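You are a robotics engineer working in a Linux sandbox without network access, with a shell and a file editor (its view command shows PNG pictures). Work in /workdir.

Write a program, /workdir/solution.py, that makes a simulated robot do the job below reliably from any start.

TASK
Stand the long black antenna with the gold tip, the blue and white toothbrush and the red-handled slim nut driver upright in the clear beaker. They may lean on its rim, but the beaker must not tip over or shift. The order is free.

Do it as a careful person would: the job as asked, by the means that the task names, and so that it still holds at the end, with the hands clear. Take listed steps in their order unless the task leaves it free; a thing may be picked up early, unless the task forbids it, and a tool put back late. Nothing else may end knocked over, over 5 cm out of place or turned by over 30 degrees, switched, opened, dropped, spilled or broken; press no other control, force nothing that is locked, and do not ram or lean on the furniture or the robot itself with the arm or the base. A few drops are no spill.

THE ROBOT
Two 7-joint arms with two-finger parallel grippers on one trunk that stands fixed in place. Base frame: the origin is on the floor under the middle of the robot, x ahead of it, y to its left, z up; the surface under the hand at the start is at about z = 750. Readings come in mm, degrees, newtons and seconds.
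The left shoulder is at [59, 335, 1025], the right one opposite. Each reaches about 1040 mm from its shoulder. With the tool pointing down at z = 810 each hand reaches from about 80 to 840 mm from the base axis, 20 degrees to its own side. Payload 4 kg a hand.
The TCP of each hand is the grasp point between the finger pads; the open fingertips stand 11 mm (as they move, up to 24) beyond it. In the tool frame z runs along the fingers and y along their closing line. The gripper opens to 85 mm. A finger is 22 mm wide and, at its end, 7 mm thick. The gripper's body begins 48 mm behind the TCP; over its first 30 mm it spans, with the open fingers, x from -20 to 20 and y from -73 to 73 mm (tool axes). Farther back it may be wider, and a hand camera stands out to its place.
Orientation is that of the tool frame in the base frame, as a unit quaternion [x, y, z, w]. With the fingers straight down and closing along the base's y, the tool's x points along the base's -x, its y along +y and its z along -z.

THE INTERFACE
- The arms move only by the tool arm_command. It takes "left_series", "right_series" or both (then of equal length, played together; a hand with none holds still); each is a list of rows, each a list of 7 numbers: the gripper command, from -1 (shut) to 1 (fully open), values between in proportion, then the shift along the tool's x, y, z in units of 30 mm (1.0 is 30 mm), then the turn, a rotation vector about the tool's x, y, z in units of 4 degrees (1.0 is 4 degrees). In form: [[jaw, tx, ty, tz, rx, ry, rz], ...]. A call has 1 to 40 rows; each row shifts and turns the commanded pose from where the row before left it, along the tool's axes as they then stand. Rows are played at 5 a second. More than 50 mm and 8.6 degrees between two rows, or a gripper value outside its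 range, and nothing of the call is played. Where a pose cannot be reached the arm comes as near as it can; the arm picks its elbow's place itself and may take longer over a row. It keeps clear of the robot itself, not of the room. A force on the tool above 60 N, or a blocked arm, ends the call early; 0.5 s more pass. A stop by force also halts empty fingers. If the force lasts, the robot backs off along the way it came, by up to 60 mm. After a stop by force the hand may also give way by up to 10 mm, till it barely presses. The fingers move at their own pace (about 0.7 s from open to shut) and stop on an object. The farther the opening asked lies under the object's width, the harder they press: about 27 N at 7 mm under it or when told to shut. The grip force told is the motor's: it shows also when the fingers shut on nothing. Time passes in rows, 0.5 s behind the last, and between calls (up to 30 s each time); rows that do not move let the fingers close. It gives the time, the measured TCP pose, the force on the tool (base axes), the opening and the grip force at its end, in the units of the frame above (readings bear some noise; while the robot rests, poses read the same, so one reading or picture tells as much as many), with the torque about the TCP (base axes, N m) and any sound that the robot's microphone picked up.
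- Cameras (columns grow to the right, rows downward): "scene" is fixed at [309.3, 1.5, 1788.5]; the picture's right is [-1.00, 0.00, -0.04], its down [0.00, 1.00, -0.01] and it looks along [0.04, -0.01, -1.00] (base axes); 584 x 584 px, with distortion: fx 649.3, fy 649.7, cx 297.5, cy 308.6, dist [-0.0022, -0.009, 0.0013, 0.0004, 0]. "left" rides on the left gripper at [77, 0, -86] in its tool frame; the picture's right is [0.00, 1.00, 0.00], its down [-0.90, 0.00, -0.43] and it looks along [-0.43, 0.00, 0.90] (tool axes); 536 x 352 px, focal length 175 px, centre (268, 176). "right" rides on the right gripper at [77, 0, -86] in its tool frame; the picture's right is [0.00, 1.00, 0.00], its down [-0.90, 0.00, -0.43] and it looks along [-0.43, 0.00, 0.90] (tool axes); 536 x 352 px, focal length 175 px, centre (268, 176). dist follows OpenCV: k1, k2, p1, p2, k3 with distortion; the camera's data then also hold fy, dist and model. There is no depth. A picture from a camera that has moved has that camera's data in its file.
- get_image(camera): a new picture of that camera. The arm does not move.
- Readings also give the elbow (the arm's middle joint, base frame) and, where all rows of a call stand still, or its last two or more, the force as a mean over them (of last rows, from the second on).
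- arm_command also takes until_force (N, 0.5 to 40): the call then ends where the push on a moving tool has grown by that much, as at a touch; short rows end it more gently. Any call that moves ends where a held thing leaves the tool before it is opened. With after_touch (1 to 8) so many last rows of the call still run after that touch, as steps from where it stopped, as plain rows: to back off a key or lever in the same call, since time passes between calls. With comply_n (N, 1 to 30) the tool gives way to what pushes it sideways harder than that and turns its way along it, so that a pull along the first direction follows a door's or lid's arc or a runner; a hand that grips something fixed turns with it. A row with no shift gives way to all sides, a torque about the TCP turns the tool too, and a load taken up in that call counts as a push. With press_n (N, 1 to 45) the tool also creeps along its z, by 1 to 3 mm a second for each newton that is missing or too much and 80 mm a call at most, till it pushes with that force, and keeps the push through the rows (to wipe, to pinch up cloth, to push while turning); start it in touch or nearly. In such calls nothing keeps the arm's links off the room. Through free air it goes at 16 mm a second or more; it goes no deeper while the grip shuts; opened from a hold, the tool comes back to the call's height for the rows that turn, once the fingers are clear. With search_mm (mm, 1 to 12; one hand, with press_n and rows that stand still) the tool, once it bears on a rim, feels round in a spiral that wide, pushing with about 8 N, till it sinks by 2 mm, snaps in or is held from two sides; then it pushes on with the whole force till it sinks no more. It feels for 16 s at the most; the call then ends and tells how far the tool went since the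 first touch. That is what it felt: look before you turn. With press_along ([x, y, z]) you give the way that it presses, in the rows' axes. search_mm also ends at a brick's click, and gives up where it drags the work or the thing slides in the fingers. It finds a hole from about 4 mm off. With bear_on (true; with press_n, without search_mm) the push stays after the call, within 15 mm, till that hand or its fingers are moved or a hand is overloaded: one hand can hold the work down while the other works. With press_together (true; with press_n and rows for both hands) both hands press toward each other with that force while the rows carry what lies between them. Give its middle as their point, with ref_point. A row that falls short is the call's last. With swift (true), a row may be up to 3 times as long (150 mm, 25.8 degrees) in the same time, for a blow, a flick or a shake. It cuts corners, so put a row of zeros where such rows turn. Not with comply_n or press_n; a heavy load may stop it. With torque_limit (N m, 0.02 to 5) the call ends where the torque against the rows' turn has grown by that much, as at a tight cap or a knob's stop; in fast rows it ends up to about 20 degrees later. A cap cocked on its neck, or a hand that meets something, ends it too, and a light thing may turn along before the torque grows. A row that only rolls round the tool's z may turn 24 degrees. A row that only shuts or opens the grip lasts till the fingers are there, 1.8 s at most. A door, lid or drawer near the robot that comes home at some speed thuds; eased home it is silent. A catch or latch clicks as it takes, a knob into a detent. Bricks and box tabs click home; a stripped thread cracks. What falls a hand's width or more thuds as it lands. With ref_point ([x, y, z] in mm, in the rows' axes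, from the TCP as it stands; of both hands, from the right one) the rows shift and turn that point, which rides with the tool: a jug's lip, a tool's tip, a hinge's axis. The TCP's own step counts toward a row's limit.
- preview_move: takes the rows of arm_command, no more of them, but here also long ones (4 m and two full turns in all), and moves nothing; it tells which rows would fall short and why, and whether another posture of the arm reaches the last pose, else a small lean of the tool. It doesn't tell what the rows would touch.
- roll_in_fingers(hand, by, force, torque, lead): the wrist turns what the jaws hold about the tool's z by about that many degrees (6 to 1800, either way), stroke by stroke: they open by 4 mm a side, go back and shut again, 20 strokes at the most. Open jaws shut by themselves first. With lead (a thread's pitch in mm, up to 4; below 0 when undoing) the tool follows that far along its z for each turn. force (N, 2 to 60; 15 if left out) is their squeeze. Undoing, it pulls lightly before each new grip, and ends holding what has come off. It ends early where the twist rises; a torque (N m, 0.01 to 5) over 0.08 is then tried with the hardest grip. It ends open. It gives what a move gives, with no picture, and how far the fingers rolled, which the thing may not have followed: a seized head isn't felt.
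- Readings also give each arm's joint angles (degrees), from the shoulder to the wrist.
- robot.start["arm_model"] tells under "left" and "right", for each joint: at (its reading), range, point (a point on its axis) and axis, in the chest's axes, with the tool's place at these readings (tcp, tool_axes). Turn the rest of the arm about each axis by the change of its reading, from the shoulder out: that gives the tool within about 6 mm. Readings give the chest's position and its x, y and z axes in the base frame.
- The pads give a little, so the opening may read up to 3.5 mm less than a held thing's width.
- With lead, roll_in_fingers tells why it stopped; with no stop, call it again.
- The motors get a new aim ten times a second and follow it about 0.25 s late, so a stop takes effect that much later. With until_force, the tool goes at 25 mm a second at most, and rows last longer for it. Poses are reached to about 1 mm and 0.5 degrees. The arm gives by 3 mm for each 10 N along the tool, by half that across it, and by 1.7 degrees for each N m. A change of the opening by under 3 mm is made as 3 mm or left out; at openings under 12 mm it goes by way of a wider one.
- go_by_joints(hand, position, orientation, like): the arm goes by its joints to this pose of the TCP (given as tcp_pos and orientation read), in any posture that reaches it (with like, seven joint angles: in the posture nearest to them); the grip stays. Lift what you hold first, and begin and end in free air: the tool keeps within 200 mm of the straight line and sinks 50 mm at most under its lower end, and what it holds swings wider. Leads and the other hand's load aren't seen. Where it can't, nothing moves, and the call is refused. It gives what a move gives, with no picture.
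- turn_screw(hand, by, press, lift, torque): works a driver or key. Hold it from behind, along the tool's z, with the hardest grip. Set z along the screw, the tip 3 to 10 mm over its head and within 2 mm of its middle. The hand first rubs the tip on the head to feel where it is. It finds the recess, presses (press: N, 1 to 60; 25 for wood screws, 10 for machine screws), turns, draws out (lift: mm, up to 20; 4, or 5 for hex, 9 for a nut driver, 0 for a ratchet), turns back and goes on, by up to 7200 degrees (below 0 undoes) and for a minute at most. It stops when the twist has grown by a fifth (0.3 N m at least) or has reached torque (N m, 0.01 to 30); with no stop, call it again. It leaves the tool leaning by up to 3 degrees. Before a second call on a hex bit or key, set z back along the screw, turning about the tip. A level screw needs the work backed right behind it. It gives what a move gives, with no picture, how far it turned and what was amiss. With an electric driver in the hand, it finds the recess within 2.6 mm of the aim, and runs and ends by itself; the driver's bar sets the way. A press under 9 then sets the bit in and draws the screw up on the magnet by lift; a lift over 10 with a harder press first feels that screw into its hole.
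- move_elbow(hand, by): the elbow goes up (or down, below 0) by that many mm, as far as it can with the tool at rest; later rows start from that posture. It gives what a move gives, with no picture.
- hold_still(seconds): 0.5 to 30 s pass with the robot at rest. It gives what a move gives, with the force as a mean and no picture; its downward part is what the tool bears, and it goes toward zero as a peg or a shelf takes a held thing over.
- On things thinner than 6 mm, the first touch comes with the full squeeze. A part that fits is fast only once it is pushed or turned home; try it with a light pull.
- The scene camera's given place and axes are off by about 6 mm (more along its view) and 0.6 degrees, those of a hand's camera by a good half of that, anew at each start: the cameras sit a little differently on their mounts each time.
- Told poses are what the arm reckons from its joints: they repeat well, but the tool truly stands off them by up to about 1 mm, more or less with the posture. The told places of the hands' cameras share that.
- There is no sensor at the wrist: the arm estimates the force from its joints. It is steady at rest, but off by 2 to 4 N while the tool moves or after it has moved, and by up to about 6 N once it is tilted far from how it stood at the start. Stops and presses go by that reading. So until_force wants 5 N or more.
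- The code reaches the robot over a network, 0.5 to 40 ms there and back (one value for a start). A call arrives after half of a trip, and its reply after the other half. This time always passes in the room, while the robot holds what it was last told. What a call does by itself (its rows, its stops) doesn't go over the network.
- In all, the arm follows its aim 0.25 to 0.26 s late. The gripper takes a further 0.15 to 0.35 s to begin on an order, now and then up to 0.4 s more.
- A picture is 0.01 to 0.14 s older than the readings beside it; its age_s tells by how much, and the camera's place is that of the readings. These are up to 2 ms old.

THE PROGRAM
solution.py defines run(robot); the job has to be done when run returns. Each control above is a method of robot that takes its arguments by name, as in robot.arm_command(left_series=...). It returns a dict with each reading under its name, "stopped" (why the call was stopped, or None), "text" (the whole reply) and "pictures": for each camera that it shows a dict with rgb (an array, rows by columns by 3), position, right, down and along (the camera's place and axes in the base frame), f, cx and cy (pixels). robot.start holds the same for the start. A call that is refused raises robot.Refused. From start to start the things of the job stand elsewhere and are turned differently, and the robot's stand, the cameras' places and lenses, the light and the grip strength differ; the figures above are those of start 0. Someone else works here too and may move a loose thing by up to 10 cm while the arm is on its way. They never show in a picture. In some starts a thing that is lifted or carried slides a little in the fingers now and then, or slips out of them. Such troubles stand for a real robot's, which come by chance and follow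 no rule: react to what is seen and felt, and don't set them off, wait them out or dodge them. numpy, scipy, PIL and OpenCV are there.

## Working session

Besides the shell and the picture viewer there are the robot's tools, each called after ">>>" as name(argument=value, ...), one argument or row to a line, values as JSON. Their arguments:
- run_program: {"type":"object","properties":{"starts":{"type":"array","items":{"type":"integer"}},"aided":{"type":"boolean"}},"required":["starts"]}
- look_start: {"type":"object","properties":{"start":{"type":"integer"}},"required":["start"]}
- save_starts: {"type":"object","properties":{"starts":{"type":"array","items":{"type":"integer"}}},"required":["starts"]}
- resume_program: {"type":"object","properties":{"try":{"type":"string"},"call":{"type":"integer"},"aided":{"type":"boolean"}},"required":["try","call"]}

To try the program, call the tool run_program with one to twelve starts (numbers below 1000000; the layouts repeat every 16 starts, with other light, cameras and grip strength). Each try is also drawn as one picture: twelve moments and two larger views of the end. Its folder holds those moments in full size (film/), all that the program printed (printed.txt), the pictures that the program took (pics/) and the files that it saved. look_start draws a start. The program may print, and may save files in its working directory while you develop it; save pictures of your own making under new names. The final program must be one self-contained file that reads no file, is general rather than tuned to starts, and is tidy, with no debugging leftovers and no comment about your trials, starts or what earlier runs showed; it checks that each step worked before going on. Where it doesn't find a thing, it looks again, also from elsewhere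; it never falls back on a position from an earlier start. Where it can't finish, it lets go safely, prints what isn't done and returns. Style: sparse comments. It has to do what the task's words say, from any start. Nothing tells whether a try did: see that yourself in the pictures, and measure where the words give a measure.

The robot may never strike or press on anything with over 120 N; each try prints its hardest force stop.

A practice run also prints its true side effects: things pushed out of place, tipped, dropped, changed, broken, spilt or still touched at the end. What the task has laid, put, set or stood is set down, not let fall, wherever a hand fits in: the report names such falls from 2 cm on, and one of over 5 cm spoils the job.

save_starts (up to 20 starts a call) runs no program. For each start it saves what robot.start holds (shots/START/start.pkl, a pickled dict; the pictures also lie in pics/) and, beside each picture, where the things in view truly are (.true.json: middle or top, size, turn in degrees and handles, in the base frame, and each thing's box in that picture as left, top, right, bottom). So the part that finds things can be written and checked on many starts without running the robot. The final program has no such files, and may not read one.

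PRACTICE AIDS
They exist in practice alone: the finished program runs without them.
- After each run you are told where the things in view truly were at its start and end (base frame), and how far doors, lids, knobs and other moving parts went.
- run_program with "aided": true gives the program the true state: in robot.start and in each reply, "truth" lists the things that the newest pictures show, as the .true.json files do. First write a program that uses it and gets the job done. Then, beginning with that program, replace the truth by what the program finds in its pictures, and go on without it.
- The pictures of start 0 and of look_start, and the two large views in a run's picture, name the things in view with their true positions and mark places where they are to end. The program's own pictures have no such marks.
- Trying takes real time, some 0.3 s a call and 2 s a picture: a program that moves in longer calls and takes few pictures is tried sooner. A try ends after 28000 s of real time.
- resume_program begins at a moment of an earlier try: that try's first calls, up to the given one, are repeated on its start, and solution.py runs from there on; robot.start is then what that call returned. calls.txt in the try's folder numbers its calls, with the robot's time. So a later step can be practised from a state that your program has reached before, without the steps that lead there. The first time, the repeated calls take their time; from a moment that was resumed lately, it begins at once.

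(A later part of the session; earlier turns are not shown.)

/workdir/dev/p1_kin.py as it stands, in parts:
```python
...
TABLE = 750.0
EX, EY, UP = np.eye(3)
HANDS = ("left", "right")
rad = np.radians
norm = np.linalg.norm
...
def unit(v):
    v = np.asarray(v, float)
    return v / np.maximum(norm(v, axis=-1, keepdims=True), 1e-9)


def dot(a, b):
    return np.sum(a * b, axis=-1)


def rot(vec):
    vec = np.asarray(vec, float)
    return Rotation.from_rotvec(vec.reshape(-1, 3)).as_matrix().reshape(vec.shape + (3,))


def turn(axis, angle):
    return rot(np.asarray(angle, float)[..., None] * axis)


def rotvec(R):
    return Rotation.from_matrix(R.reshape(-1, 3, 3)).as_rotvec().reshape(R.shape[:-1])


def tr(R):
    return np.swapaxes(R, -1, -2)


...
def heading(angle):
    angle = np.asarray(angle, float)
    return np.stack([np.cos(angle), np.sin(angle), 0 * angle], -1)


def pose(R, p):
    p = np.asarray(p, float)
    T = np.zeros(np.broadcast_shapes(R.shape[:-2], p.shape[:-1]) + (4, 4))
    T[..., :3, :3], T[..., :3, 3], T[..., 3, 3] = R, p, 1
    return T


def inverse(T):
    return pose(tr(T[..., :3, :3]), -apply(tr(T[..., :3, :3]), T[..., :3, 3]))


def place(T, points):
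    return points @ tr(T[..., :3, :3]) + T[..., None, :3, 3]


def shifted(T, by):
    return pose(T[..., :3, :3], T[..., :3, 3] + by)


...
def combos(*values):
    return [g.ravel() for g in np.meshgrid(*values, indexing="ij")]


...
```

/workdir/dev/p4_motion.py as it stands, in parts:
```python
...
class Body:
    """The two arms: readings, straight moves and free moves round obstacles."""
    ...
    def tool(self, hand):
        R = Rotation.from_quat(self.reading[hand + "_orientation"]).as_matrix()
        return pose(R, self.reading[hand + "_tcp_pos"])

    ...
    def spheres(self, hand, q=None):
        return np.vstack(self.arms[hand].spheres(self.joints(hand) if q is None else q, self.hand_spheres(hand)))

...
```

>>> run_program(
  starts=[2,4,5,9,10,15],
  aided=true,
)

```text
start 2: the program ran to its end; ended at 108 s after 60 calls; force stops 0; side effects: none; picture: runs/006_start2/film.png
truly, at the start (base frame, mm): toothbrush middle [402.0, 83.0, 758.0], turned 76.0 degrees; beaker middle [429.0, -93.0, 785.0], turned 153.0 degrees; nut driver middle [592.0, 25.0, 759.0], turned 64.0 degrees; long antenna middle [454.0, 268.0, 755.0], turned -161.0 degrees; front right bare motor middle [612.0, -284.0, 771.0], turned to -0.0 degrees (shut 0.0, open 360.0); third head strap link middle [670.0, -90.0, 762.0], turned to -0.0 degrees (shut -60.0, open 60.0); second head strap link middle [683.0, -119.0, 762.0], turned to -0.0 degrees (shut -60.0, open 60.0); fourth head strap link middle [691.0, -64.0, 762.0], turned to -0.0 degrees (shut -60.0, open 60.0)
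truly, at the end (base frame, mm): toothbrush middle [402.0, 83.0, 758.0], turned 76.0 degrees; beaker middle [429.0, -93.0, 785.0], turned 153.0 degrees; nut driver middle [592.0, 25.0, 759.0], turned 64.0 degrees; long antenna middle [454.0, 268.0, 755.0], turned -161.0 degrees; fourth head strap link middle [691.0, -64.0, 762.0], turned to -0.0 degrees (shut -60.0, open 60.0); third head strap link middle [670.0, -90.0, 762.0], turned to -0.0 degrees (shut -60.0, open 60.0); fifth head strap link middle [726.0, -57.0, 762.0], turned to -0.0 degrees (shut -60.0, open 60.0); second head strap link middle [683.0, -119.0, 762.0], turned to -0.0 degrees (shut -60.0, open 60.0); spiral cable wrap middle [708.0, -102.0, 756.0], turned 112.0 degrees; sixth head strap link middle [758.0, -62.0, 762.0], turned to -0.0 degrees (shut -60.0, open 60.0); first head strap link middle [709.0, -134.0, 762.0], turned to -0.0 degrees (shut -60.0, open 60.0); seventh head strap link middle [788.0, -52.0, 761.0], turned to -0.0 degrees (shut -60.0, open 60.0); eighth head strap link middle [822.0, -21.0, 762.0], turned to -0.0 degrees (shut -60.0, open 60.0); ninth head strap link middle [851.0, -7.0, 761.0], turned to -0.0 degrees (shut -60.0, open 60.0); head strap elastic middle [858.0, -41.0, 755.0]; video goggles middle [829.0, -129.0, 783.0], turned -167.0 degrees
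truly, parts that move: front right bare motor turns from 0 (shut) to 360 (open) degrees: -0 at the start, -0 to -0 on the way, -0 at the end; third head strap link turns from -60 (shut) to 60 (open) degrees: -0 at the start, -0 to -0 on the way, -0 at the end; second head strap link turns from -60 (shut) to 60 (open) degrees: -0 at the start, -0 to -0 on the way, -0 at the end; fourth head strap link turns from -60 (shut) to 60 (open) degrees: -0 at the start, -0 to -0 on the way, -0 at the end; front left bare motor turns from 0 (shut) to 360 (open) degrees: 0 at the start, 0 to 0 on the way, 0 at the end; rear right bare motor turns from 0 (shut) to 360 (open) degrees: -0 at the start, -0 to -0 on the way, -0 at the end; first head strap link turns from -60 (shut) to 60 (open) degrees: -0 at the start, -0 to -0 on the way, -0 at the end; rear left bare motor turns from 0 (shut) to 360 (open) degrees: 0 at the start, 0 to 0 on the way, 0 at the end
15

start 4: the program ran to its end; ended at 84 s after 51 calls; force stops 0; side effects: none; picture: runs/006_start4/film.png
truly, at the start (base frame, mm): toothbrush middle [606.0, -10.0, 758.0], turned -21.0 degrees; beaker middle [602.0, -115.0, 785.0], turned 134.0 degrees; nut driver middle [478.0, 240.0, 759.0], turned -109.0 degrees; long antenna middle [323.0, 289.0, 755.0], turned -166.0 degrees; dish cloth middle [399.0, 520.0, 751.0], its own corners [[533.0, 681.0, 751.0], [239.0, 654.0, 752.0], [262.0, 361.0, 751.0], [560.0, 384.0, 752.0]], 100% lying open
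truly, at the end (base frame, mm): toothbrush middle [606.0, -10.0, 758.0], turned -21.0 degrees; beaker middle [602.0, -115.0, 785.0], turned 134.0 degrees; nut driver middle [478.0, 240.0, 759.0], turned -109.0 degrees; long antenna middle [323.0, 289.0, 755.0], turned -166.0 degrees; fourth head strap link middle [691.0, -63.0, 762.0], turned to -0.0 degrees (shut -60.0, open 60.0); third head strap link middle [670.0, -89.0, 762.0], turned to -0.0 degrees (shut -60.0, open 60.0); fifth head strap link middle [726.0, -57.0, 762.0], turned to -0.0 degrees (shut -60.0, open 60.0); sixth head strap link middle [758.0, -61.0, 762.0], turned to -0.0 degrees (shut -60.0, open 60.0); second head strap link middle [683.0, -118.0, 762.0], turned to -0.0 degrees (shut -60.0, open 60.0); spiral cable wrap middle [708.0, -102.0, 756.0], turned 112.0 degrees; seventh head strap link middle [788.0, -51.0, 761.0], turned to -0.0 degrees (shut -60.0, open 60.0); first head strap link middle [709.0, -134.0, 762.0], turned to -0.0 degrees (shut -60.0, open 60.0); eighth head strap link middle [822.0, -21.0, 762.0], turned to -0.0 degrees (shut -60.0, open 60.0); ninth head strap link middle [851.0, -7.0, 761.0], turned to -0.0 degrees (shut -60.0, open 60.0); head strap elastic middle [858.0, -40.0, 755.0]; goggles power button middle [839.0, -152.0, 814.0], slid to -0.0 (shut 0.0, open 2.0)
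truly, parts that move: front right bare motor turns from 0 (shut) to 360 (open) degrees: -0 at the start, -0 to -0 on the way, -0 at the end; second head strap link turns from -60 (shut) to 60 (open) degrees: -0 at the start, -0 to -0 on the way, -0 at the end; third head strap link turns from -60 (shut) to 60 (open) degrees: -0 at the start, -0 to -0 on the way, -0 at the end; first head strap link turns from -60 (shut) to 60 (open) degrees: -0 at the start, -0 to -0 on the way, -0 at the end; front left bare motor turns from 0 (shut) to 360 (open) degrees: 0 at the start, 0 to 0 on the way, 0 at the end; rear right bare motor turns from 0 (shut) to 360 (open) degrees: -0 at the start, -0 to -0 on the way, -0 at the end; fourth head strap link turns from -60 (shut) to 60 (open) degrees: -0 at the start, -0 to -0 on the way, -0 at the end; rear left bare motor turns from 0 (shut) to 360 (open) degrees: 0 at the start, 0 to 0 on the way, 0 at the end
13

start 5: the program ran to its end; ended at 117 s after 63 calls; force stops 0; side effects: none; picture: runs/006_start5/film.png
truly, at the start (base frame, mm): toothbrush middle [591.0, 10.0, 758.0], turned -35.0 degrees; beaker middle [334.0, -245.0, 785.0], turned -29.0 degrees; nut driver middle [384.0, 29.0, 759.0], turned -45.0 degrees; long antenna middle [467.0, 199.0, 755.0], turned -16.0 degrees; front right bare motor middle [612.0, -284.0, 771.0], turned to -0.0 degrees (shut 0.0, open 360.0); third head strap link middle [670.0, -90.0, 762.0], turned to -0.0 degrees (shut -60.0, open 60.0)
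truly, at the end (base frame, mm): toothbrush middle [591.0, 10.0, 758.0], turned -35.0 degrees; beaker middle [334.0, -245.0, 785.0], turned -29.0 degrees; nut driver middle [384.0, 29.0, 759.0], turned -45.0 degrees; long antenna middle [467.0, 199.0, 755.0], turned -16.0 degrees; fourth head strap link middle [691.0, -64.0, 762.0], turned to -0.0 degrees (shut -60.0, open 60.0); third head strap link middle [670.0, -90.0, 762.0], turned to -0.0 degrees (shut -60.0, open 60.0); fifth head strap link middle [726.0, -57.0, 762.0], turned to -0.0 degrees (shut -60.0, open 60.0); sixth head strap link middle [758.0, -62.0, 762.0], turned to -0.0 degrees (shut -60.0, open 60.0); spiral cable wrap middle [708.0, -102.0, 756.0], turned 112.0 degrees; second head strap link middle [683.0, -119.0, 762.0], turned to -0.0 degrees (shut -60.0, open 60.0); seventh head strap link middle [788.0, -52.0, 761.0], turned to -0.0 degrees (shut -60.0, open 60.0); first head strap link middle [709.0, -134.0, 762.0], turned to -0.0 degrees (shut -60.0, open 60.0); eighth head strap link middle [822.0, -21.0, 762.0], turned to -0.0 degrees (shut -60.0, open 60.0); ninth head strap link middle [851.0, -7.0, 761.0], turned to -0.0 degrees (shut -60.0, open 60.0); head strap elastic middle [858.0, -41.0, 755.0]; video goggles middle [829.0, -129.0, 783.0], turned -167.0 degrees
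truly, parts that move: front right bare motor turns from 0 (shut) to 360 (open) degrees: -0 at the start, -0 to -0 on the way, -0 at the end; third head strap link turns from -60 (shut) to 60 (open) degrees: -0 at the start, -0 to -0 on the way, -0 at the end; front left bare motor turns from 0 (shut) to 360 (open) degrees: 0 at the start, 0 to 0 on the way, 0 at the end; rear right bare motor turns from 0 (shut) to 360 (open) degrees: -0 at the start, -0 to -0 on the way, -0 at the end; second head strap link turns from -60 (shut) to 60 (open) degrees: -0 at the start, -0 to -0 on the way, -0 at the end; first head strap link turns from -60 (shut) to 60 (open) degrees: -0 at the start, -0 to -0 on the way, -0 at the end; rear left bare motor turns from 0 (shut) to 360 (open) degrees: 0 at the start, 0 to 0 on the way, 0 at the end; fourth head strap link turns from -60 (shut) to 60 (open) degrees: -0 at the start, -0 to -0 on the way, -0 at the end
14

start 9: the program ran to its end; ended at 116 s after 65 calls; force stops 0; side effects: none; picture: runs/006_start9/film.png
truly, at the start (base frame, mm): toothbrush middle [495.0, 25.0, 758.0], turned -79.0 degrees; beaker middle [432.0, -197.0, 785.0], turned -121.0 degrees; nut driver middle [262.0, 313.0, 759.0], turned -111.0 degrees; long antenna middle [483.0, 258.0, 755.0], turned 24.0 degrees; dish cloth middle [399.0, 570.0, 751.0], its own corners [[534.0, 731.0, 751.0], [240.0, 704.0, 752.0], [262.0, 411.0, 751.0], [560.0, 433.0, 752.0]], 100% lying open
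truly, at the end (base frame, mm): toothbrush middle [495.0, 25.0, 758.0], turned -79.0 degrees; beaker middle [432.0, -197.0, 785.0], turned -121.0 degrees; nut driver middle [262.0, 313.0, 759.0], turned -111.0 degrees; long antenna middle [483.0, 258.0, 755.0], turned 24.0 degrees; third head strap link middle [670.0, -40.0, 762.0], turned to -0.0 degrees (shut -60.0, open 60.0); fourth head strap link middle [691.0, -14.0, 762.0], turned to -0.0 degrees (shut -60.0, open 60.0); second head strap link middle [683.0, -69.0, 762.0], turned to -0.0 degrees (shut -60.0, open 60.0); fifth head strap link middle [726.0, -7.0, 762.0], turned to -0.0 degrees (shut -60.0, open 60.0); spiral cable wrap middle [708.0, -52.0, 756.0], turned 112.0 degrees; first head strap link middle [709.0, -84.0, 762.0], turned to -0.0 degrees (shut -60.0, open 60.0); sixth head strap link middle [758.0, -12.0, 762.0], turned to -0.0 degrees (shut -60.0, open 60.0); seventh head strap link middle [788.0, -2.0, 761.0], turned to -0.0 degrees (shut -60.0, open 60.0); front right bare motor middle [612.0, -234.0, 771.0], turned to -0.0 degrees (shut 0.0, open 360.0); eighth head strap link middle [822.0, 29.0, 762.0], turned to -0.0 degrees (shut -60.0, open 60.0); dish cloth middle [399.0, 570.0, 751.0], its own corners [[534.0, 731.0, 751.0], [240.0, 704.0, 752.0], [262.0, 411.0, 751.0], [560.0, 433.0, 752.0]], 100% lying open; rear right bare motor middle [754.0, -188.0, 771.0], turned to -0.0 degrees (shut 0.0, open 360.0)
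truly, parts that move: front right bare motor turns from 0 (shut) to 360 (open) degrees: -0 at the start, -0 to -0 on the way, -0 at the end; second head strap link turns from -60 (shut) to 60 (open) degrees: -0 at the start, -0 to -0 on the way, -0 at the end; third head strap link turns from -60 (shut) to 60 (open) degrees: -0 at the start, -0 to -0 on the way, -0 at the end; first head strap link turns from -60 (shut) to 60 (open) degrees: -0 at the start, -0 to -0 on the way, -0 at the end; front left bare motor turns from 0 (shut) to 360 (open) degrees: 0 at the start, 0 to 0 on the way, 0 at the end; rear right bare motor turns from 0 (shut) to 360 (open) degrees: -0 at the start, -0 to -0 on the way, -0 at the end; fourth head strap link turns from -60 (shut) to 60 (open) degrees: -0 at the start, -0 to -0 on the way, -0 at the end; rear left bare motor turns from 0 (shut) to 360 (open) degrees: 0 at the start, 0 to 0 on the way, 0 at the end
15

start 10: the program ran to its end; ended at 108 s after 61 calls; force stops 0; side effects: none; picture: runs/006_start10/film.png
truly, at the start (base frame, mm): toothbrush middle [529.0, 109.0, 758.0], turned 83.0 degrees; beaker middle [421.0, -62.0, 785.0], turned 50.0 degrees; nut driver middle [396.0, 260.0, 759.0], turned -95.0 degrees; long antenna middle [306.0, 175.0, 755.0], turned -84.0 degrees; dish cloth middle [399.0, 520.0, 751.0], its own corners [[534.0, 681.0, 751.0], [240.0, 654.0, 752.0], [262.0, 361.0, 751.0], [560.0, 383.0, 752.0]], 100% lying open
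truly, at the end (base frame, mm): toothbrush middle [529.0, 109.0, 758.0], turned 83.0 degrees; beaker middle [421.0, -62.0, 785.0], turned 50.0 degrees; nut driver middle [396.0, 260.0, 759.0], turned -95.0 degrees; long antenna middle [306.0, 175.0, 755.0], turned -84.0 degrees; dish cloth middle [399.0, 520.0, 751.0], its own corners [[534.0, 681.0, 751.0], [240.0, 654.0, 752.0], [262.0, 361.0, 751.0], [560.0, 383.0, 752.0]], 100% lying open; third head strap link middle [670.0, -90.0, 762.0], turned to -0.0 degrees (shut -60.0, open 60.0); fourth head strap link middle [691.0, -64.0, 762.0], turned to -0.0 degrees (shut -60.0, open 60.0); second head strap link middle [683.0, -119.0, 762.0], turned to -0.0 degrees (shut -60.0, open 60.0); spiral cable wrap middle [708.0, -102.0, 756.0], turned 112.0 degrees; front right bare motor middle [612.0, -284.0, 771.0], turned to -0.0 degrees (shut 0.0, open 360.0); fifth head strap link middle [726.0, -57.0, 762.0], turned to -0.0 degrees (shut -60.0, open 60.0); first head strap link middle [709.0, -134.0, 762.0], turned to -0.0 degrees (shut -60.0, open 60.0); sixth head strap link middle [758.0, -62.0, 762.0], turned to -0.0 degrees (shut -60.0, open 60.0)
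truly, parts that move: front right bare motor turns from 0 (shut) to 360 (open) degrees: -0 at the start, -0 to -0 on the way, -0 at the end; third head strap link turns from -60 (shut) to 60 (open) degrees: -0 at the start, -0 to -0 on the way, -0 at the end; second head strap link turns from -60 (shut) to 60 (open) degrees: -0 at the start, -0 to -0 on the way, -0 at the end; first head strap link turns from -60 (shut) to 60 (open) degrees: -0 at the start, -0 to -0 on the way, -0 at the end; fourth head strap link turns from -60 (shut) to 60 (open) degrees: -0 at the start, -0 to -0 on the way, -0 at the end; rear right bare motor turns from 0 (shut) to 360 (open) degrees: -0 at the start, -0 to -0 on the way, -0 at the end; fifth head strap link turns from -60 (shut) to 60 (open) degrees: -0 at the start, -0 to -0 on the way, -0 at the end; sixth head strap link turns from -60 (shut) to 60 (open) degrees: -0 at the start, -0 to -0 on the way, -0 at the end
15

start 15: the program ran to its end; ended at 102 s after 55 calls; force stops 0; side effects: none; picture: runs/006_start15/film.png
truly, at the start (base frame, mm): toothbrush middle [486.0, -168.0, 758.0], turned -106.0 degrees; beaker middle [308.0, -47.0, 785.0], turned 121.0 degrees; nut driver middle [368.0, 93.0, 759.0], turned -94.0 degrees; long antenna middle [586.0, 119.0, 755.0], turned -117.0 degrees; third head strap link middle [670.0, 110.0, 762.0], turned to -0.0 degrees (shut -60.0, open 60.0); sponge middle [340.0, -180.0, 766.0]; front left bare motor middle [663.0, -242.0, 771.0], turned to 0.0 degrees (shut 0.0, open 360.0); fourth head strap link middle [691.0, 136.0, 762.0], turned to -0.0 degrees (shut -60.0, open 60.0); front right bare motor middle [612.0, -84.0, 771.0], turned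 to -0.0 degrees (shut 0.0, open 360.0); cleaning dish middle [340.0, -330.0, 763.0], turned 180.0 degrees; second head strap link middle [683.0, 81.0, 762.0], turned to -0.0 degrees (shut -60.0, open 60.0); fifth head strap link middle [726.0, 143.0, 762.0], turned to -0.0 degrees (shut -60.0, open 60.0); spiral cable wrap middle [708.0, 98.0, 756.0], turned 112.0 degrees; first head strap link middle [709.0, 66.0, 762.0], turned to -0.0 degrees (shut -60.0, open 60.0); bare quadcopter middle [716.0, -138.0, 780.0], turned -162.0 degrees; sixth head strap link middle [758.0, 138.0, 762.0], turned to -0.0 degrees (shut -60.0, open 60.0)
truly, at the end (base frame, mm): toothbrush middle [486.0, -168.0, 758.0], turned -106.0 degrees; beaker middle [308.0, -47.0, 785.0], turned 121.0 degrees; nut driver middle [368.0, 93.0, 759.0], turned -94.0 degrees; long antenna middle [586.0, 119.0, 755.0], turned -117.0 degrees; front right bare motor middle [612.0, -84.0, 771.0], turned to -0.0 degrees (shut 0.0, open 360.0); front left bare motor middle [663.0, -242.0, 771.0], turned to 0.0 degrees (shut 0.0, open 360.0); bare quadcopter middle [716.0, -138.0, 780.0], turned -162.0 degrees; sponge middle [340.0, -180.0, 766.0]; cleaning dish middle [340.0, -330.0, 763.0], turned 180.0 degrees; dish cloth middle [399.0, 720.0, 751.0], its own corners [[534.0, 881.0, 751.0], [240.0, 854.0, 752.0], [262.0, 561.0, 751.0], [560.0, 583.0, 752.0]], 100% lying open; rear right bare motor middle [754.0, -38.0, 771.0], turned to -0.0 degrees (shut 0.0, open 360.0); rear left bare motor middle [806.0, -196.0, 771.0], turned to 0.0 degrees (shut 0.0, open 360.0); second head strap link middle [683.0, 81.0, 762.0], turned to -0.0 degrees (shut -60.0, open 60.0); first head strap link middle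 [709.0, 66.0, 762.0], turned to -0.0 degrees (shut -60.0, open 60.0); third head strap link middle [670.0, 110.0, 762.0], turned to -0.0 degrees (shut -60.0, open 60.0); anticlockwise spare propeller middle [700.0, -476.0, 758.0], turned -90.0 degrees
truly, parts that move: third head strap link turns from -60 (shut) to 60 (open) degrees: -0 at the start, -0 to -0 on the way, -0 at the end; front left bare motor turns from 0 (shut) to 360 (open) degrees: 0 at the start, 0 to 0 on the way, 0 at the end; fourth head strap link turns from -60 (shut) to 60 (open) degrees: -0 at the start, -0 to -0 on the way, -0 at the end; front right bare motor turns from 0 (shut) to 360 (open) degrees: -0 at the start, -0 to -0 on the way, -0 at the end; second head strap link turns from -60 (shut) to 60 (open) degrees: -0 at the start, -0 to -0 on the way, -0 at the end; fifth head strap link turns from -60 (shut) to 60 (open) degrees: -0 at the start, -0 to -0 on the way, -0 at the end; first head strap link turns from -60 (shut) to 60 (open) degrees: -0 at the start, -0 to -0 on the way, -0 at the end; sixth head strap link turns from -60 (shut) to 60 (open) degrees: -0 at the start, -0 to -0 on the way, -0 at the end
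13
```

```bash
cd /workdir; cat > dev/p2_models.py <<'EOF'


# ---------------------------------------------------------------- the things' shapes

RED, BLUE, DARK, PALE, GLASS = range(5)
RIM_Z, FLOOR_Z = 70.0, 3.0
RIM_INNER, RIM_OUTER, FLOOR_RADIUS = 31.3, 34.0, 27.0


def outline(colour, centres, tangents, radii, sides, weight=1.0, depth=None):
    """Edge elements: centre, tangent, side (0 at an end), two radii, colour, weight, depth of the colour."""
    centres = np.atleast_2d(centres)
    n = len(centres)
    radii = np.broadcast_to(radii, (n, 2))
    depth = radii.min(1) if depth is None else np.full(n, depth)
    return np.vstack([np.column_stack([centres, np.broadcast_to(unit(tangents), (n, 3)), np.full(n, side), radii,
                                       np.full(n, colour), np.full(n, weight), depth]) for side in sides])


class Item:
    """A long thing. Its frame starts at the end that goes down; x runs along it, z is up while it lies."""

    def __init__(self, name, colour, rest, profile, bands, holds, curved=False):
        self.name, self.colour, self.rest, self.holds, self.curved = name, colour, rest, holds, curved
        self.profile = np.array(profile, float)
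        self.length = self.profile[-1, 0]
        parts = []
        for band_colour, a, b, weight, ends in bands:
            s = np.linspace(a + 4, b - 4, max(2, int((b - a) / 7)))
            parts.append(outline(band_colour, self.centre(s), self.tangent(s), self.radii(s), (1, -1), weight))
            for s, way, kind in ((a, -1, ends[0]), (b, 1, ends[1])):
                r = self.radii(s - way * 5).min() if kind == "o" else 0.0
                if kind != "-":
                    parts.append(outline(band_colour, self.centre(s - way * r), way * self.tangent(s),
                                         (r, self.radii(s).min() - r if kind == "|" else 0), (0,), 2.5 * weight, 9))
        self.edges = np.vstack(parts)
        first = self.radii(5).min()
        s = np.linspace(0.8 * first, self.length - 4, int(self.length / 6))
        self.spheres = np.column_stack([self.centre(s), self.radii(s).max(-1)])

    def centre(self, s):
        s = np.asarray(s, float)
        return np.stack([s, np.interp(s, self.profile[:, 0], self.profile[:, 1]), 0 * s], -1)

    def tangent(self, s):
        s = np.clip(s, 10, self.length - 10)
        return unit(self.centre(s + 10) - self.centre(s - 10))

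    def radii(self, s):
        return np.stack([np.interp(s, self.profile[:, 0], self.profile[:, k]) for k in (2, 3)], -1)

    def lying(self, x, y, yaw, flipped=0):
        R = turn(UP, yaw) @ turn(EX, np.pi * flipped)
        return pose(R, np.stack(np.broadcast_arrays(x, y, TABLE + self.rest), -1) - R[..., 0] * self.length / 2)

    def middle(self, T):
        return place(T, self.centre([self.length / 2]))[..., 0, :]


# Profiles: place along the thing, its bend, half width, half height. Bands: colour, from, to, weight, kind of ends.
DRIVER = Item("nut driver", RED, 8.7,
              [(0, 0, 7.5, 7), (4, 0, 9.5, 9), (66, 0, 9.5, 9), (76, 0, 5.5, 5.5), (77, 0, 3, 3), (134, 0, 3, 3),
               (138, 0, 6, 6), (155, 0, 6, 6)],
              [(RED, 0, 76, 1, "o|"), (PALE, 77, 134, 0.4, "--"), (PALE, 136, 155, 0.4, "-o")], (108, 120))
BRUSH = Item("toothbrush", BLUE, 4.5,
             [(0, 0, 5, 3.5), (8, 0, 6.5, 4.3), (40, 0, 7.4, 4.5), (75, 0, 7, 4.3), (95, 0, 5.3, 3.6),
              (125, 0, 4, 3), (152, 0, 3.6, 2.6), (162, 0, 6, 6), (190, 0, 5.5, 6)],
             [(PALE, 0, 22, 0.5, "o-"), (BLUE, 22, 95, 1, "||"), (PALE, 95, 158, 0.5, "--"),
              (PALE, 160, 190, 0.3, "-o")], (108, 120, 135))
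ANTENNA = Item("antenna", DARK, 4.5,
               [(s, y, 4.5, 4.5) for s, y in ((0, 0), (44, -0.4), (77, -0.2), (110, 2.2), (132, 5.1), (154, 9.2),
                                              (176, 15.8), (191, 22), (206, 31))],
               [(DARK, 12, 206, 1, "|o")], (105, 118, 132), curved=True)
ITEMS = (DRIVER, BRUSH, ANTENNA)


def beaker_edges():
    ring, floor = heading(rad(np.arange(0, 360, 7.5))), heading(rad(np.arange(0, 360, 12)))
    return np.vstack([outline(GLASS, ring * 32.7 + UP * (RIM_Z - 0.7), np.cross(UP, ring), 1.3, (1, -1), 0.7),
                      outline(GLASS, floor * FLOOR_RADIUS + UP * FLOOR_Z, np.cross(floor, UP), 0.0, (1,), 1, 20)])


def fingertip_edges():
    corners = np.array([(11, 49.6, 6), (11, 49.6, 11.2), (11, 42.6, 11.2), (-11, 42.6, 11.2), (-11, 42.6, -22)])
    parts = []
    for side in (1, -1):
        line = corners * (1, side, 1)
        for a, b, n in zip(line, line[1:], (2, 4, 7, 8)):
            parts.append(outline(DARK, np.linspace(a, b, n + 2)[1:-1], b - a, 0.0, (-side,), 1, 5))
    return np.vstack(parts)


BEAKER_EDGES, FINGERTIP_EDGES = beaker_edges(), fingertip_edges()
EOF
cat > dev/p3_vision.py <<'EOF'


# ---------------------------------------------------------------- seeing

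class View:
    """One picture as maps of how red, blue, dark, pale and glassy each pixel is, with the robot masked out."""

    def __init__(self, picture, hidden, mount=np.eye(4)):
        self.picture = picture
        self.told = pose(np.array([picture[k] for k in ("right", "down", "along")]).T, picture["position"])
        self.pose = self.told @ mount
        self.f = picture["f"]
        rgb = cv2.GaussianBlur(picture["rgb"].astype(np.float32), (0, 0), 0.5)
        r, g, b = np.moveaxis(rgb, -1, 0)
        wood = (r > 1.15 * g) & (r < 1.8 * g) & (g > 1.45 * b) & (r > 90)
        if wood.sum() > 500:
            rgb = rgb * ((215, 150, 65) / np.median(rgb[wood], 0)).astype(np.float32)
        r, g, b = np.moveaxis(rgb, -1, 0)
        total, bright, tint = r + g + b + 30, rgb.max(-1), b / (r + 10)
        lit = np.clip((bright - 60) / 40, 0, 1)
        self.maps = np.clip(np.stack([np.minimum(r - 2 * g + b, 1.2 * (r - b)) / total / 0.45,
                                      ((b - r) / total + 0.12) / 0.3,
                                      (185 - bright) / 115,
                                      (tint - 0.35) / 0.45 * lit,
                                      (tint - 0.22) / 0.5 * lit]), 0, 1)
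        self.wood = (np.abs(g / (r + 1) - 0.7) < 0.13) & (tint < 0.6) & (bright > 95)
        self.visible = ~self.covered(hidden)

    def covered(self, spheres):
        h, w = self.wood.shape
        v, u = np.mgrid[1:h:3, 1:w:3]
        rays = unit(np.stack([(u - self.picture["cx"]) / self.f, (v - self.picture["cy"]) / self.f, 1 + 0 * u], -1))
        centres = place(inverse(self.pose), spheres[:, :3])
        distance = norm(centres, axis=1)
        far = distance > spheres[:, 3] + 20
        hit = (rays @ unit(centres[far]).T > np.sqrt(1 - (spheres[far, 3] / distance[far]) ** 2)).any(-1)
        return cv2.resize(hit.astype(np.uint8), (w, h), interpolation=cv2.INTER_NEAREST) > 0

    def pixels(self, local):
        depth = np.maximum(local[..., 2], 1.0)
        x, y = local[..., 0] / depth, local[..., 1] / depth
        if "dist" in self.picture:
            k1, k2, p1, p2, k3 = self.picture["dist"]
            r2 = np.minimum(x * x + y * y, 1.0)
            s = 1 + r2 * (k1 + r2 * (k2 + r2 * k3))
            x, y = x * s + 2 * p1 * x * y + p2 * (r2 + 2 * x * x), y * s + p1 * (r2 + 2 * y * y) + 2 * p2 * x * y
        return self.picture["cx"] - 0.5 + self.f * x, self.picture["cy"] - 0.5 + self.picture.get("fy", self.f) * y

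    def sample(self, image, u, v):
        u, v = (np.clip(c, -9, 2000).astype(np.float32) for c in (u, v))
        shape = (-1, u.shape[-1])
        return cv2.remap(image, u.reshape(shape), v.reshape(shape), cv2.INTER_LINEAR).reshape(u.shape)

    def sees(self, u, v):
        return self.sample(self.visible.astype(np.float32), u, v) > 0.99

    def on_plane(self, image, points):
        u, v = self.pixels(place(inverse(self.pose), points))
        return self.sample(image.astype(np.float32), u, v), self.sees(u, v)

    def contrast(self, edges, T, blur=1.0):
        """For poses T (n, 4, 4): each edge element's colour step from inside to outside, and whether it is in view."""
        T = inverse(self.pose) @ T
        centre, along = place(T, edges[:, :3]), edges[:, 3:6] @ tr(T[:, :3, :3])
        side, wide, tall, colour, _, depth = edges[:, 6:].T
        ray = unit(centre)
        across = unit(np.cross(along, ray))
        end = (side == 0)[:, None]
        normal = np.where(end, np.cross(ray, across), across * side[:, None])
        upness = dot(across, T[:, None, :3, 2]) ** 2
        radius = np.where(side == 0, wide, np.sqrt(wide ** 2 * (1 - upness) + tall ** 2 * upness))
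        facing = -unit(ray - along * dot(ray, along)[..., None])
        edge = centre + normal * radius[..., None] + facing * (tall * (side == 0))[:, None]
        (u, v), (u1, v1) = self.pixels(edge), self.pixels(edge + normal)
        scale = np.maximum(np.hypot(u1 - u, v1 - v), 1e-3)
        steps = np.maximum(blur * np.array([-2.2, -0.8, 0.8, 2.2])[:, None, None], -depth * scale)
        u, v = u + steps * (u1 - u) / scale, v + steps * (v1 - v) / scale
        seen = self.sees(u[1:3], v[1:3]).all(0) & (centre[..., 2] > 25)
        values = np.zeros(u.shape, np.float32)
        for c in np.unique(colour):
            values[..., colour == c] = self.sample(self.maps[int(c)], u[..., colour == c], v[..., colour == c])
        step = (values[0] + values[1] - values[2] - values[3]) / 2
        return np.where(colour == GLASS, np.clip(step * 4, -0.5, 1), step), seen


def quality(views, edges, T):
    """The mean colour step over the outline that is in view, and the largest share of it in one view."""
    total = weight = share = 0
    for view in views:
        step, seen = view.contrast(edges, T[None])
        w = seen[0] * edges[:, 10]
        total, weight, share = total + w @ step[0], weight + w.sum(), max(share, w.sum() / edges[:, 10].sum())
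    return total / max(weight, 1e-6), share


def fit(views, edges, make, start, spread, pull=0.0, rounds=9, count=160):
    """Cross-entropy search for the parameters whose pose make(parameters) lays the outline on the pictures."""
    rng = np.random.default_rng(0)
    start, spread = np.array(start, float), np.array(spread, float)
    shown = [view.contrast(edges, make(start[None]))[1] for view in views]
    best, cover = start, np.diag(spread ** 2)
    for k in range(rounds):
        tries = best + rng.standard_normal((count, len(start))) @ np.linalg.cholesky(cover).T
        tries[0] = best
        T = make(tries)
        score = -pull * (((tries - start) / spread) ** 2).sum(1)
        for view, was_seen in zip(views, shown):
            if was_seen.any():
                step, seen = view.contrast(edges, T, 1 + max(0.0, 1 - 0.35 * k))
                score = score + np.where(seen, step, 0.25) @ (was_seen[0] * edges[:, 10]) / edges[:, 10].sum()
        elite = tries[np.argsort(-score)[:count // 10]]
        offsets = elite - best
        best = elite[:count // 20].mean(0)
        cover = 0.15 * cover + 0.45 * np.cov(elite.T) + 0.4 * offsets.T @ offsets / len(elite)
    return make(best[None])[0]


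def nudged(T, pivot):
    """Parameters (shift, turn about the pivot), both in T's own axes, to poses."""
    def make(p):
        R = rot(p[:, 3:6])
        return T @ pose(R, pivot - R @ pivot + p[:, :3])
    return make


def fit_mount(views, tools):
    """How a hand's camera sits on its mount, from where the open fingertips appear in its pictures."""
    nominal = inverse(views[0].told) @ tools[0]
    middle = place(nominal, np.zeros((1, 3)))[0]
    bare = View(views[0].picture, np.zeros((0, 4)))
    bare.pose, bare.maps = np.eye(4), np.min([v.maps for v in views], 0)
    seen = nominal
    for spread in ([3, 3, 3, 0.001, 0.001, 0.006], [1, 1, 1, 0.001, 0.001, 0.006]):
        shift = nudged(np.eye(4), middle)
        seen = fit([bare], FINGERTIP_EDGES, lambda p, T=seen: shift(p) @ T, np.zeros(6), spread, 0.002, 12, 400)
    return nominal @ inverse(seen), quality([bare], FINGERTIP_EDGES, seen)[0]


def fit_lying(views, item, T, spread=3.0):
    x, y, _ = T[:3, 3] + T[:3, 0] * item.length / 2
    start = (x, y, np.arctan2(T[1, 0], T[0, 0]))
    return fit(views, item.edges, lambda p: item.lying(*p.T, T[2, 2] < 0), start, (spread, spread, spread / 70))


def beaker_pose(xy):
    xy = np.asarray(xy, float)[..., :2]
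    return pose(np.eye(3), np.concatenate([xy, np.full(xy.shape[:-1] + (1,), TABLE)], -1))


def fit_beaker(views, T, spread=3.0):
    return fit(views, BEAKER_EDGES, beaker_pose, T[:2, 3], (spread, spread), rounds=8, count=100)


def table_grid(cell, z, bounds=(130, 900, -700, 600)):
    x, y = np.meshgrid(np.arange(bounds[0], bounds[1], cell), np.arange(bounds[2], bounds[3], cell), indexing="ij")
    return np.stack([x, y, np.full(x.shape, TABLE + z)], -1)


def peaks(score, count, apart):
    score, found = score.copy(), []
    for _ in range(count):
        i, j = np.unravel_index(np.argmax(score), score.shape)
        found.append((i, j))
        score[max(0, i - apart):i + apart, max(0, j - apart):j + apart] = -np.inf
    return found


def search_lying(view, item, count=3):
    """Likely poses of a lying item in one picture as (rating, pose), from its outline swept over the table."""
    cell, half = 2.5, 46
    grid = table_grid(cell, item.rest)
    image, seen = view.on_plane(view.maps[item.colour], grid)
    ridge = np.where(seen, image - cv2.blur(image, (11, 11)), 0).astype(np.float32)
    edges = item.edges[(item.edges[:, 9] == item.colour) & (item.edges[:, 6] == 1)]
    s = np.arange(edges[0, 0] - 4, edges[-1, 0] + 4, 1.0)
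    yaws, flips = combos(rad(np.arange(0, 360, 5)), [0, 1] if item.curved else [0])
    best, which = np.full(image.shape, -1.0), np.zeros(image.shape, int)
    for k, (yaw, flip) in enumerate(zip(yaws, flips)):
        cells = np.round(place(item.lying(0, 0, yaw, flip), item.centre(s))[:, :2] / cell).astype(int) + half
        kernel = np.zeros((2 * half + 1, 2 * half + 1), np.float32)
        np.add.at(kernel, tuple(cells.T), 1 / len(s))
        score = cv2.filter2D(ridge, -1, kernel, borderType=cv2.BORDER_CONSTANT)
        which[score > best] = k
        best = np.maximum(best, score)
    found = []
    for i, j in peaks(best, count, 30):
        T = item.lying(*grid[i, j, :2], yaws[which[i, j]], flips[which[i, j]])
        found.append(max((rated([view], item.edges, fit_lying([view], item, guess, 4))
                          for guess in (T, reversed_guess(item, T))), key=lambda f: f[0]))
    return found


def reversed_guess(item, T):
    """The pose with the item's coloured part in the same place, end for end."""
    s = item.edges[item.edges[:, 9] == item.colour, 0]
    a, b = item.centre([s.min(), s.max()])
    axis = np.cross(UP, unit(b - a)) if item.curved else UP
    return nudged(T, (a + b) / 2)(np.r_[0, 0, 0, axis * np.pi][None])[0]


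def rated(views, edges, T):
    step, share = quality(views, edges, T)
    return step * np.sqrt(share), T


def search_beaker(view, count=6):
    cell = 2.0
    score = 0
    for z, rings in ((FLOOR_Z, ((10, 0.3), (23.5, 0.7), (30.5, -1))), (RIM_Z, ((32.7, 1), (28, -0.5), (37, -0.5)))):
        grid = table_grid(cell, z)
        image, seen = view.on_plane(view.maps[GLASS], grid)
        radius = cell * np.hypot(*np.mgrid[-22:23, -22:23])
        kernel = sum(w * (k := np.exp(-(radius - r) ** 2 / 3)) / k.sum() for r, w in rings)
        score = score + cv2.filter2D(np.where(seen, np.minimum(image, 0.6), 0.2).astype(np.float32), -1, kernel)
    return [rated([view], BEAKER_EDGES, fit_beaker([view], beaker_pose(grid[i, j]))) for i, j in peaks(score, count, 15)]
EOF
cat > dev/lib.py <<'EOF'
import pickle,json,time,glob,sys,os
for f in sorted(glob.glob('/workdir/dev/p[0-9]_*.py')): exec(compile(open(f).read(),f,'exec'))
np.set_printoptions(precision=2,suppress=True,linewidth=170)
class Fake:
    class Refused(Exception): pass
    def __init__(s,start): s.start=start
def load(s):
    d=pickle.load(open(f'/workdir/shots/{s}/start.pkl','rb')); T={}
    for c in ['scene','left','right']:
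        for t in json.load(open(f'/workdir/shots/{s}/pics/000_{c}.true.json'))['things']: T.setdefault(t['name'],t)
    return d,T
TN={'nut driver':'nut driver','toothbrush':'toothbrush','antenna':'long antenna'}
def true_lying(it,t):
    yaw=rad(t['yaw']); c=np.array(t['centre'],float)
    if it.curved: yaw+=np.pi; c=c-np.cross(UP,heading(yaw))*16
    return it.lying(c[0],c[1],yaw)
def draw(view,items,k=3,half=70,centre=None,mask=False):
    u,v=view.pixels(place(inverse(view.pose),np.array([centre]))); u,v=int(u[0]),int(v[0])
    rgb=view.picture['rgb'].copy()
    if mask: rgb[~view.visible]=rgb[~view.visible]//2+np.uint8([0,0,90])
    u=int(np.clip(u,0,rgb.shape[1]));v=int(np.clip(v,0,rgb.shape[0]))
    im=cv2.copyMakeBorder(rgb,half,half,half,half,0)[v:v+2*half,u:u+2*half]
    im=cv2.resize(im,None,fx=k,fy=k,interpolation=cv2.INTER_CUBIC)
    for e,T in items:
        T=inverse(view.pose)@T; c=place(T,e[:,:3]); al=e[:,3:6]@T[:3,:3].T; ray=unit(c); ac=unit(np.cross(al,ray))
        n=np.where(e[:,6:7]==0,np.cross(ray,ac),ac*e[:,6:7]); up=(ac@T[:3,2])**2
        r=np.where(e[:,6]==0,e[:,7],np.sqrt(e[:,7]**2*(1-up)+e[:,8]**2*up))
        for a,b in zip(*view.pixels(c+n*r[:,None])):
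            if abs(a)<3000 and abs(b)<3000: cv2.circle(im,(int((a-u+half+.5)*k),int((b-v+half+.5)*k)),1,(0,255,0),-1)
    return im
def sheet(ims,n,path='/workdir/pics/a.png'):
    ims=ims+[ims[0]*0]*(-len(ims)%n)
    cv2.imwrite(path,np.vstack([np.hstack(ims[i:i+n]) for i in range(0,len(ims),n)])[...,::-1])
EOF
cat > /tmp/t.py <<'EOF'
exec(open('/workdir/dev/lib.py').read())
ims=[];E=[]
for s in (2,4,5,9,10,15):
    d,TR=load(s); B=Body(Fake(d)); S=pickle.load(open(f'/workdir/runs/006_start{s}/shots.pkl','rb'))
    bt=beaker_pose(TR['beaker']['centre'])
    for h in HANDS:
        V=[];Ts=[]
        for x in S:
            if x['cam']!=h: continue
            B.reading=x['reading']; V.append(View(x['pic'],np.vstack([B.spheres(k)[15:] for k in HANDS]))); Ts.append(B.tool(h)); V[-1].tag=x['tag']
        t=time.time(); M,q=fit_mount(V,Ts); t=time.time()-t
        err=[];qs=[]
        for v in V:
            v.pose=v.told@M
            if v.tag=='beaker':
                T=fit_beaker([v],bt); err.append((T-bt)[:2,3]); qs.append(quality([v],BEAKER_EDGES,T)[0])
        err=np.array(err)
        print(s,h,M[:3,3],np.degrees(rotvec(M[:3,:3])),round(q,2),round(t,1),'| mean',err.mean(0),'max',np.abs(err).max().round(1),'q',np.array(qs))
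    ims.append(draw(V[0],[(FINGERTIP_EDGES,Ts[0])],4,42,place(Ts[0],np.array([[0,45,0.]]))[0]))
    ims.append(draw(V[4],[(BEAKER_EDGES,fit_beaker([V[4]],bt))],4,42,bt[:3,3]+UP*40))
sheet(ims[:6],3)
EOF
python3 /tmp/t.py
```

```text
2 left [ 0.1  -4.81 -4.29] [0.03 0.   0.42] 0.67 0.1 | mean [-0.82 -0.47] max 2.1 q [0.73 0.66 0.7  0.59 0.46 0.41]
2 right [0.59 3.64 8.72] [ 0.03 -0.01  0.01] 0.67 0.1 | mean [ 0.45 -0.21] max 1.2 q [0.84 0.77 0.78 0.66 0.57 0.48]
4 left [ 2.66 -4.03 -3.72] [ 0.02 -0.01  0.02] 0.67 0.1 | mean [ 1.3  -0.27] max 1.9 q [0.8  0.61 0.61 0.59]
4 right [-0.71  0.31 -1.51] [ 0.02 -0.01 -0.53] 0.71 0.1 | mean [-0.16 -0.69] max 1.0 q [0.91 0.86 0.89 0.74 0.73 0.71]
5 left [ 0.24 -0.33  1.53] [0.03 0.   0.01] 0.66 0.1 | mean [ 0.68 -1.86] max 3.2 q [0.79 0.65 0.67 0.64 0.49 0.35]
5 right [-1.71  4.32  2.  ] [0.02 0.01 0.11] 0.61 0.1 | mean [0.33 0.1 ] max 2.1 q [0.68 0.57 0.58 0.48 0.45]
9 left [ 2.27 -4.61  3.11] [ 0.02 -0.    0.02] 0.64 0.1 | mean [ 0.27 -1.77] max 3.5 q [0.75 0.69 0.74 0.65 0.51 0.41]
9 right [-0.01 -0.54  1.28] [0.02 0.   0.14] 0.67 0.1 | mean [0.58 0.34] max 2.5 q [0.81 0.75 0.76 0.6  0.51 0.47]
10 left [1.74 0.11 5.53] [0.02 0.01 0.09] 0.65 0.2 | mean [-0.22 -0.21] max 1.1 q [0.81 0.77 0.74 0.66 0.52 0.4 ]
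10 right [-1.16 -5.19 -1.59] [0.02 0.01 0.3 ] 0.64 0.1 | mean [ 0.41 -0.37] max 1.5 q [0.74 0.67 0.68 0.62 0.47 0.39]
15 left [-1.04 -2.36  3.52] [ 0.03 -0.   -0.05] 0.68 0.1 | mean [-0.45  0.01] max 1.4 q [0.83 0.8  0.77 0.72 0.58 0.46]
15 right [ 3.96 -2.23  4.55] [ 0.02  0.   -0.31] 0.69 0.1 | mean [ 0.2  -0.72] max 1.5 q [0.87 0.86 0.83 0.68]
```

View /workdir/pics/a.png

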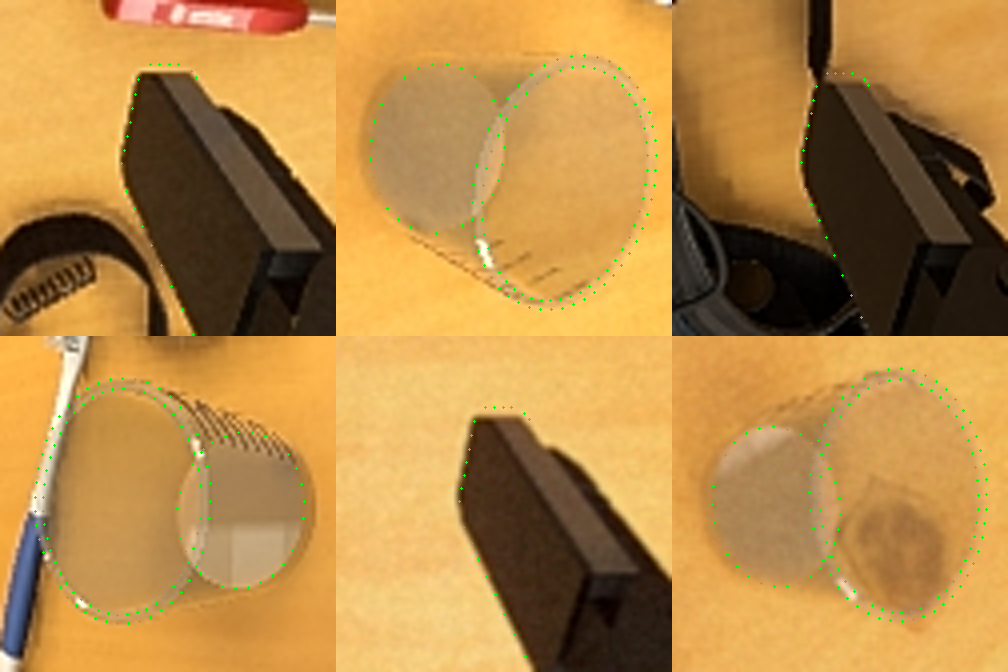

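```bash
cd /workdir; cat > /tmp/t.py <<'EOF'
exec(open('/workdir/dev/lib.py').read())
from scipy.optimize import minimize
data=[]
for s in (2,4,5,9,10,15):
    d,TR=load(s); B=Body(Fake(d)); S=pickle.load(open(f'/workdir/runs/006_start{s}/shots.pkl','rb'))
    bt=beaker_pose(TR['beaker']['centre']); obs=[]; bare={}
    for hi,h in enumerate(HANDS):
        V=[];Ts=[]
        for x in S:
            if x['cam']!=h: continue
            B.reading=x['reading']; V.append(View(x['pic'],np.vstack([B.spheres(k)[15:] for k in HANDS]))); Ts.append(B.tool(h)); V[-1].tag=x['tag']
        M,q=fit_mount(V,Ts)
        b=View(V[0].picture,np.zeros((0,4))); b.pose=np.eye(4); b.maps=np.min([v.maps for v in V],0)
        N=np.array([inverse(v.told)@T for v,T in zip(V,Ts)])
        bare[hi]=(b,N[0],M,N[:,:3,3].mean(0))
        for v in V:
            v.pose=v.told@M
            if v.tag=='beaker':
                T=fit([v],BEAKER_EDGES,lambda p:shifted(bt,p),[0,0,0],[2,2,2],0,14,300)
                obs.append((hi,v.told,(inverse(v.pose)@T)[:3,3]+inverse(v.pose)[:3,2]*40))
    def res(p,raw=False):
        r=[]
        for hi,told,loc in obs:
            Mx=pose(rot(p[hi*6+3:hi*6+6]),p[hi*6:hi*6+3])
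            e=(inverse(told@Mx)@np.r_[bt[:2,3]+p[12:14],TABLE+40,1])[:3]-loc; u=unit(loc); a=e@u
            r+=list((e-a*u)/.5+u*a/1.2) if not raw else [norm(e-a*u),a]
        if raw: return np.array(r).reshape(-1,2)
        return np.r_[r,p[[0,1,2,6,7,8]]/4,p[[3,4,5,9,10,11]]/rad(.35),p[12:14]/1.]
    p=least_squares(res,np.zeros(14)).x; rr=res(p,True)
    print(s,'L',p[:3],np.degrees(p[3:6]),'R',p[6:9],np.degrees(p[9:12]),'b',p[12:],'rms',np.sqrt((rr**2).mean(0)),rr[:,1].mean().round(2))
    for hi in (0,1): data.append((bare[hi],pose(rot(p[hi*6+3:hi*6+6]),p[hi*6:hi*6+3])))
def edges(x):
    x1,x2,yi,yo,z=x
    corners = np.array([(x1, yo, z-4), (x1, yo, z), (x1, yi, z), (x2, yi, z), (x2, yi, -22)]); parts=[]
    for side in (1, -1):
        line = corners * (1, side, 1)
        for a, b, n in zip(line, line[1:], (2, 4, 7, 8)):
            parts.append(outline(DARK, np.linspace(a, b, n + 2)[1:-1], b - a, 0.0, (-side,), 1, 5))
    return np.vstack(parts)
def f(x):
    e=edges(x); return -np.mean([quality([b],e,fit([b],e,lambda p:shifted(inverse(M)@N,p),[0,0,0],[1,1,1],.01,6,60))[0] for (b,N,_,_),M in data])
r=minimize(f,[10.5,-10.5,42.6,49.6,10.5],method='Nelder-Mead',options=dict(initial_simplex=np.vstack([np.zeros(5),np.eye(5)])+[10.5,-10.5,42.6,49.6,10.5],maxfev=120)); print(r.x,r.fun,f([11,-11,42.6,49.6,11.2]))
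e=edges(r.x); D=[]
for (b,N,_,nm),M in data:
    T=fit([b],e,lambda p:shifted(inverse(M)@N,p),[0,0,0],[2,2,2],0,12,300); D.append((inverse(inverse(M)@pose(N[:3,:3],nm))@T)[:3,3])
print(np.array(D).T,np.mean(D,0),np.std(D,0))
pickle.dump([M for _,M in data],open('/workdir/dev/mounts.pkl','wb'))
EOF
python3 /tmp/t.py
```

```text
2 L [ 0.05 -3.53 -9.24] [-0.    0.11  0.09] R [-0.39  4.97  5.71] [-0.1   0.09  0.14] b [-0.48 -0.35] rms [0.84 0.45] -0.03
4 L [ 1.94 -1.15 -8.02] [ 0.21 -0.16 -0.09] R [-1.6   0.62 -4.6 ] [-0.06 -0.1  -0.01] b [-0.08 -0.06] rms [0.5  0.52] -0.09
5 L [-0.96  0.21 -1.65] [0.24 0.28 0.1 ] R [-1.65  6.16 -1.72] [-0.17  0.11  0.03] b [ 0.25 -0.76] rms [0.74 0.8 ] -0.01
9 L [ 2.1  -3.62 -1.54] [ 0.28  0.12 -0.01] R [ 0.32  1.16 -1.64] [0.03 0.14 0.06] b [ 0.26 -0.51] rms [0.92 0.67] 0.01
10 L [2.1  0.49 2.08] [-0.06  0.02 -0.  ] R [-1.91 -2.83 -5.69] [0.03 0.23 0.19] b [ 0.01 -0.2 ] rms [0.69 0.58] -0.03
15 L [ 0.   -0.1   0.33] [ 0.15 -0.05 -0.04] R [ 2.8  -1.31  2.25] [ 0.08  0.04 -0.  ] b [-0.01 -0.15] rms [0.56 0.3 ] 0.04
[ 9.21 -9.99 43.04 50.97 10.18] -0.8037287663254474 -0.622706405422298
[[-0.87 -0.67 -1.43 -0.69 -0.57 -1.12 -0.52 -1.2  -0.56 -0.91 -1.61 -1.25]
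 [ 0.39 -0.87 -0.17 -1.03 -0.5   0.17 -0.09  0.36  0.19 -0.11  0.48 -0.66]
 [-1.76 -0.8  -1.56 -0.92  0.22 -1.17 -1.27 -0.48 -0.81 -1.36 -0.87 -0.21]] [-0.95 -0.15 -0.92] [0.35 0.49 0.54]
```

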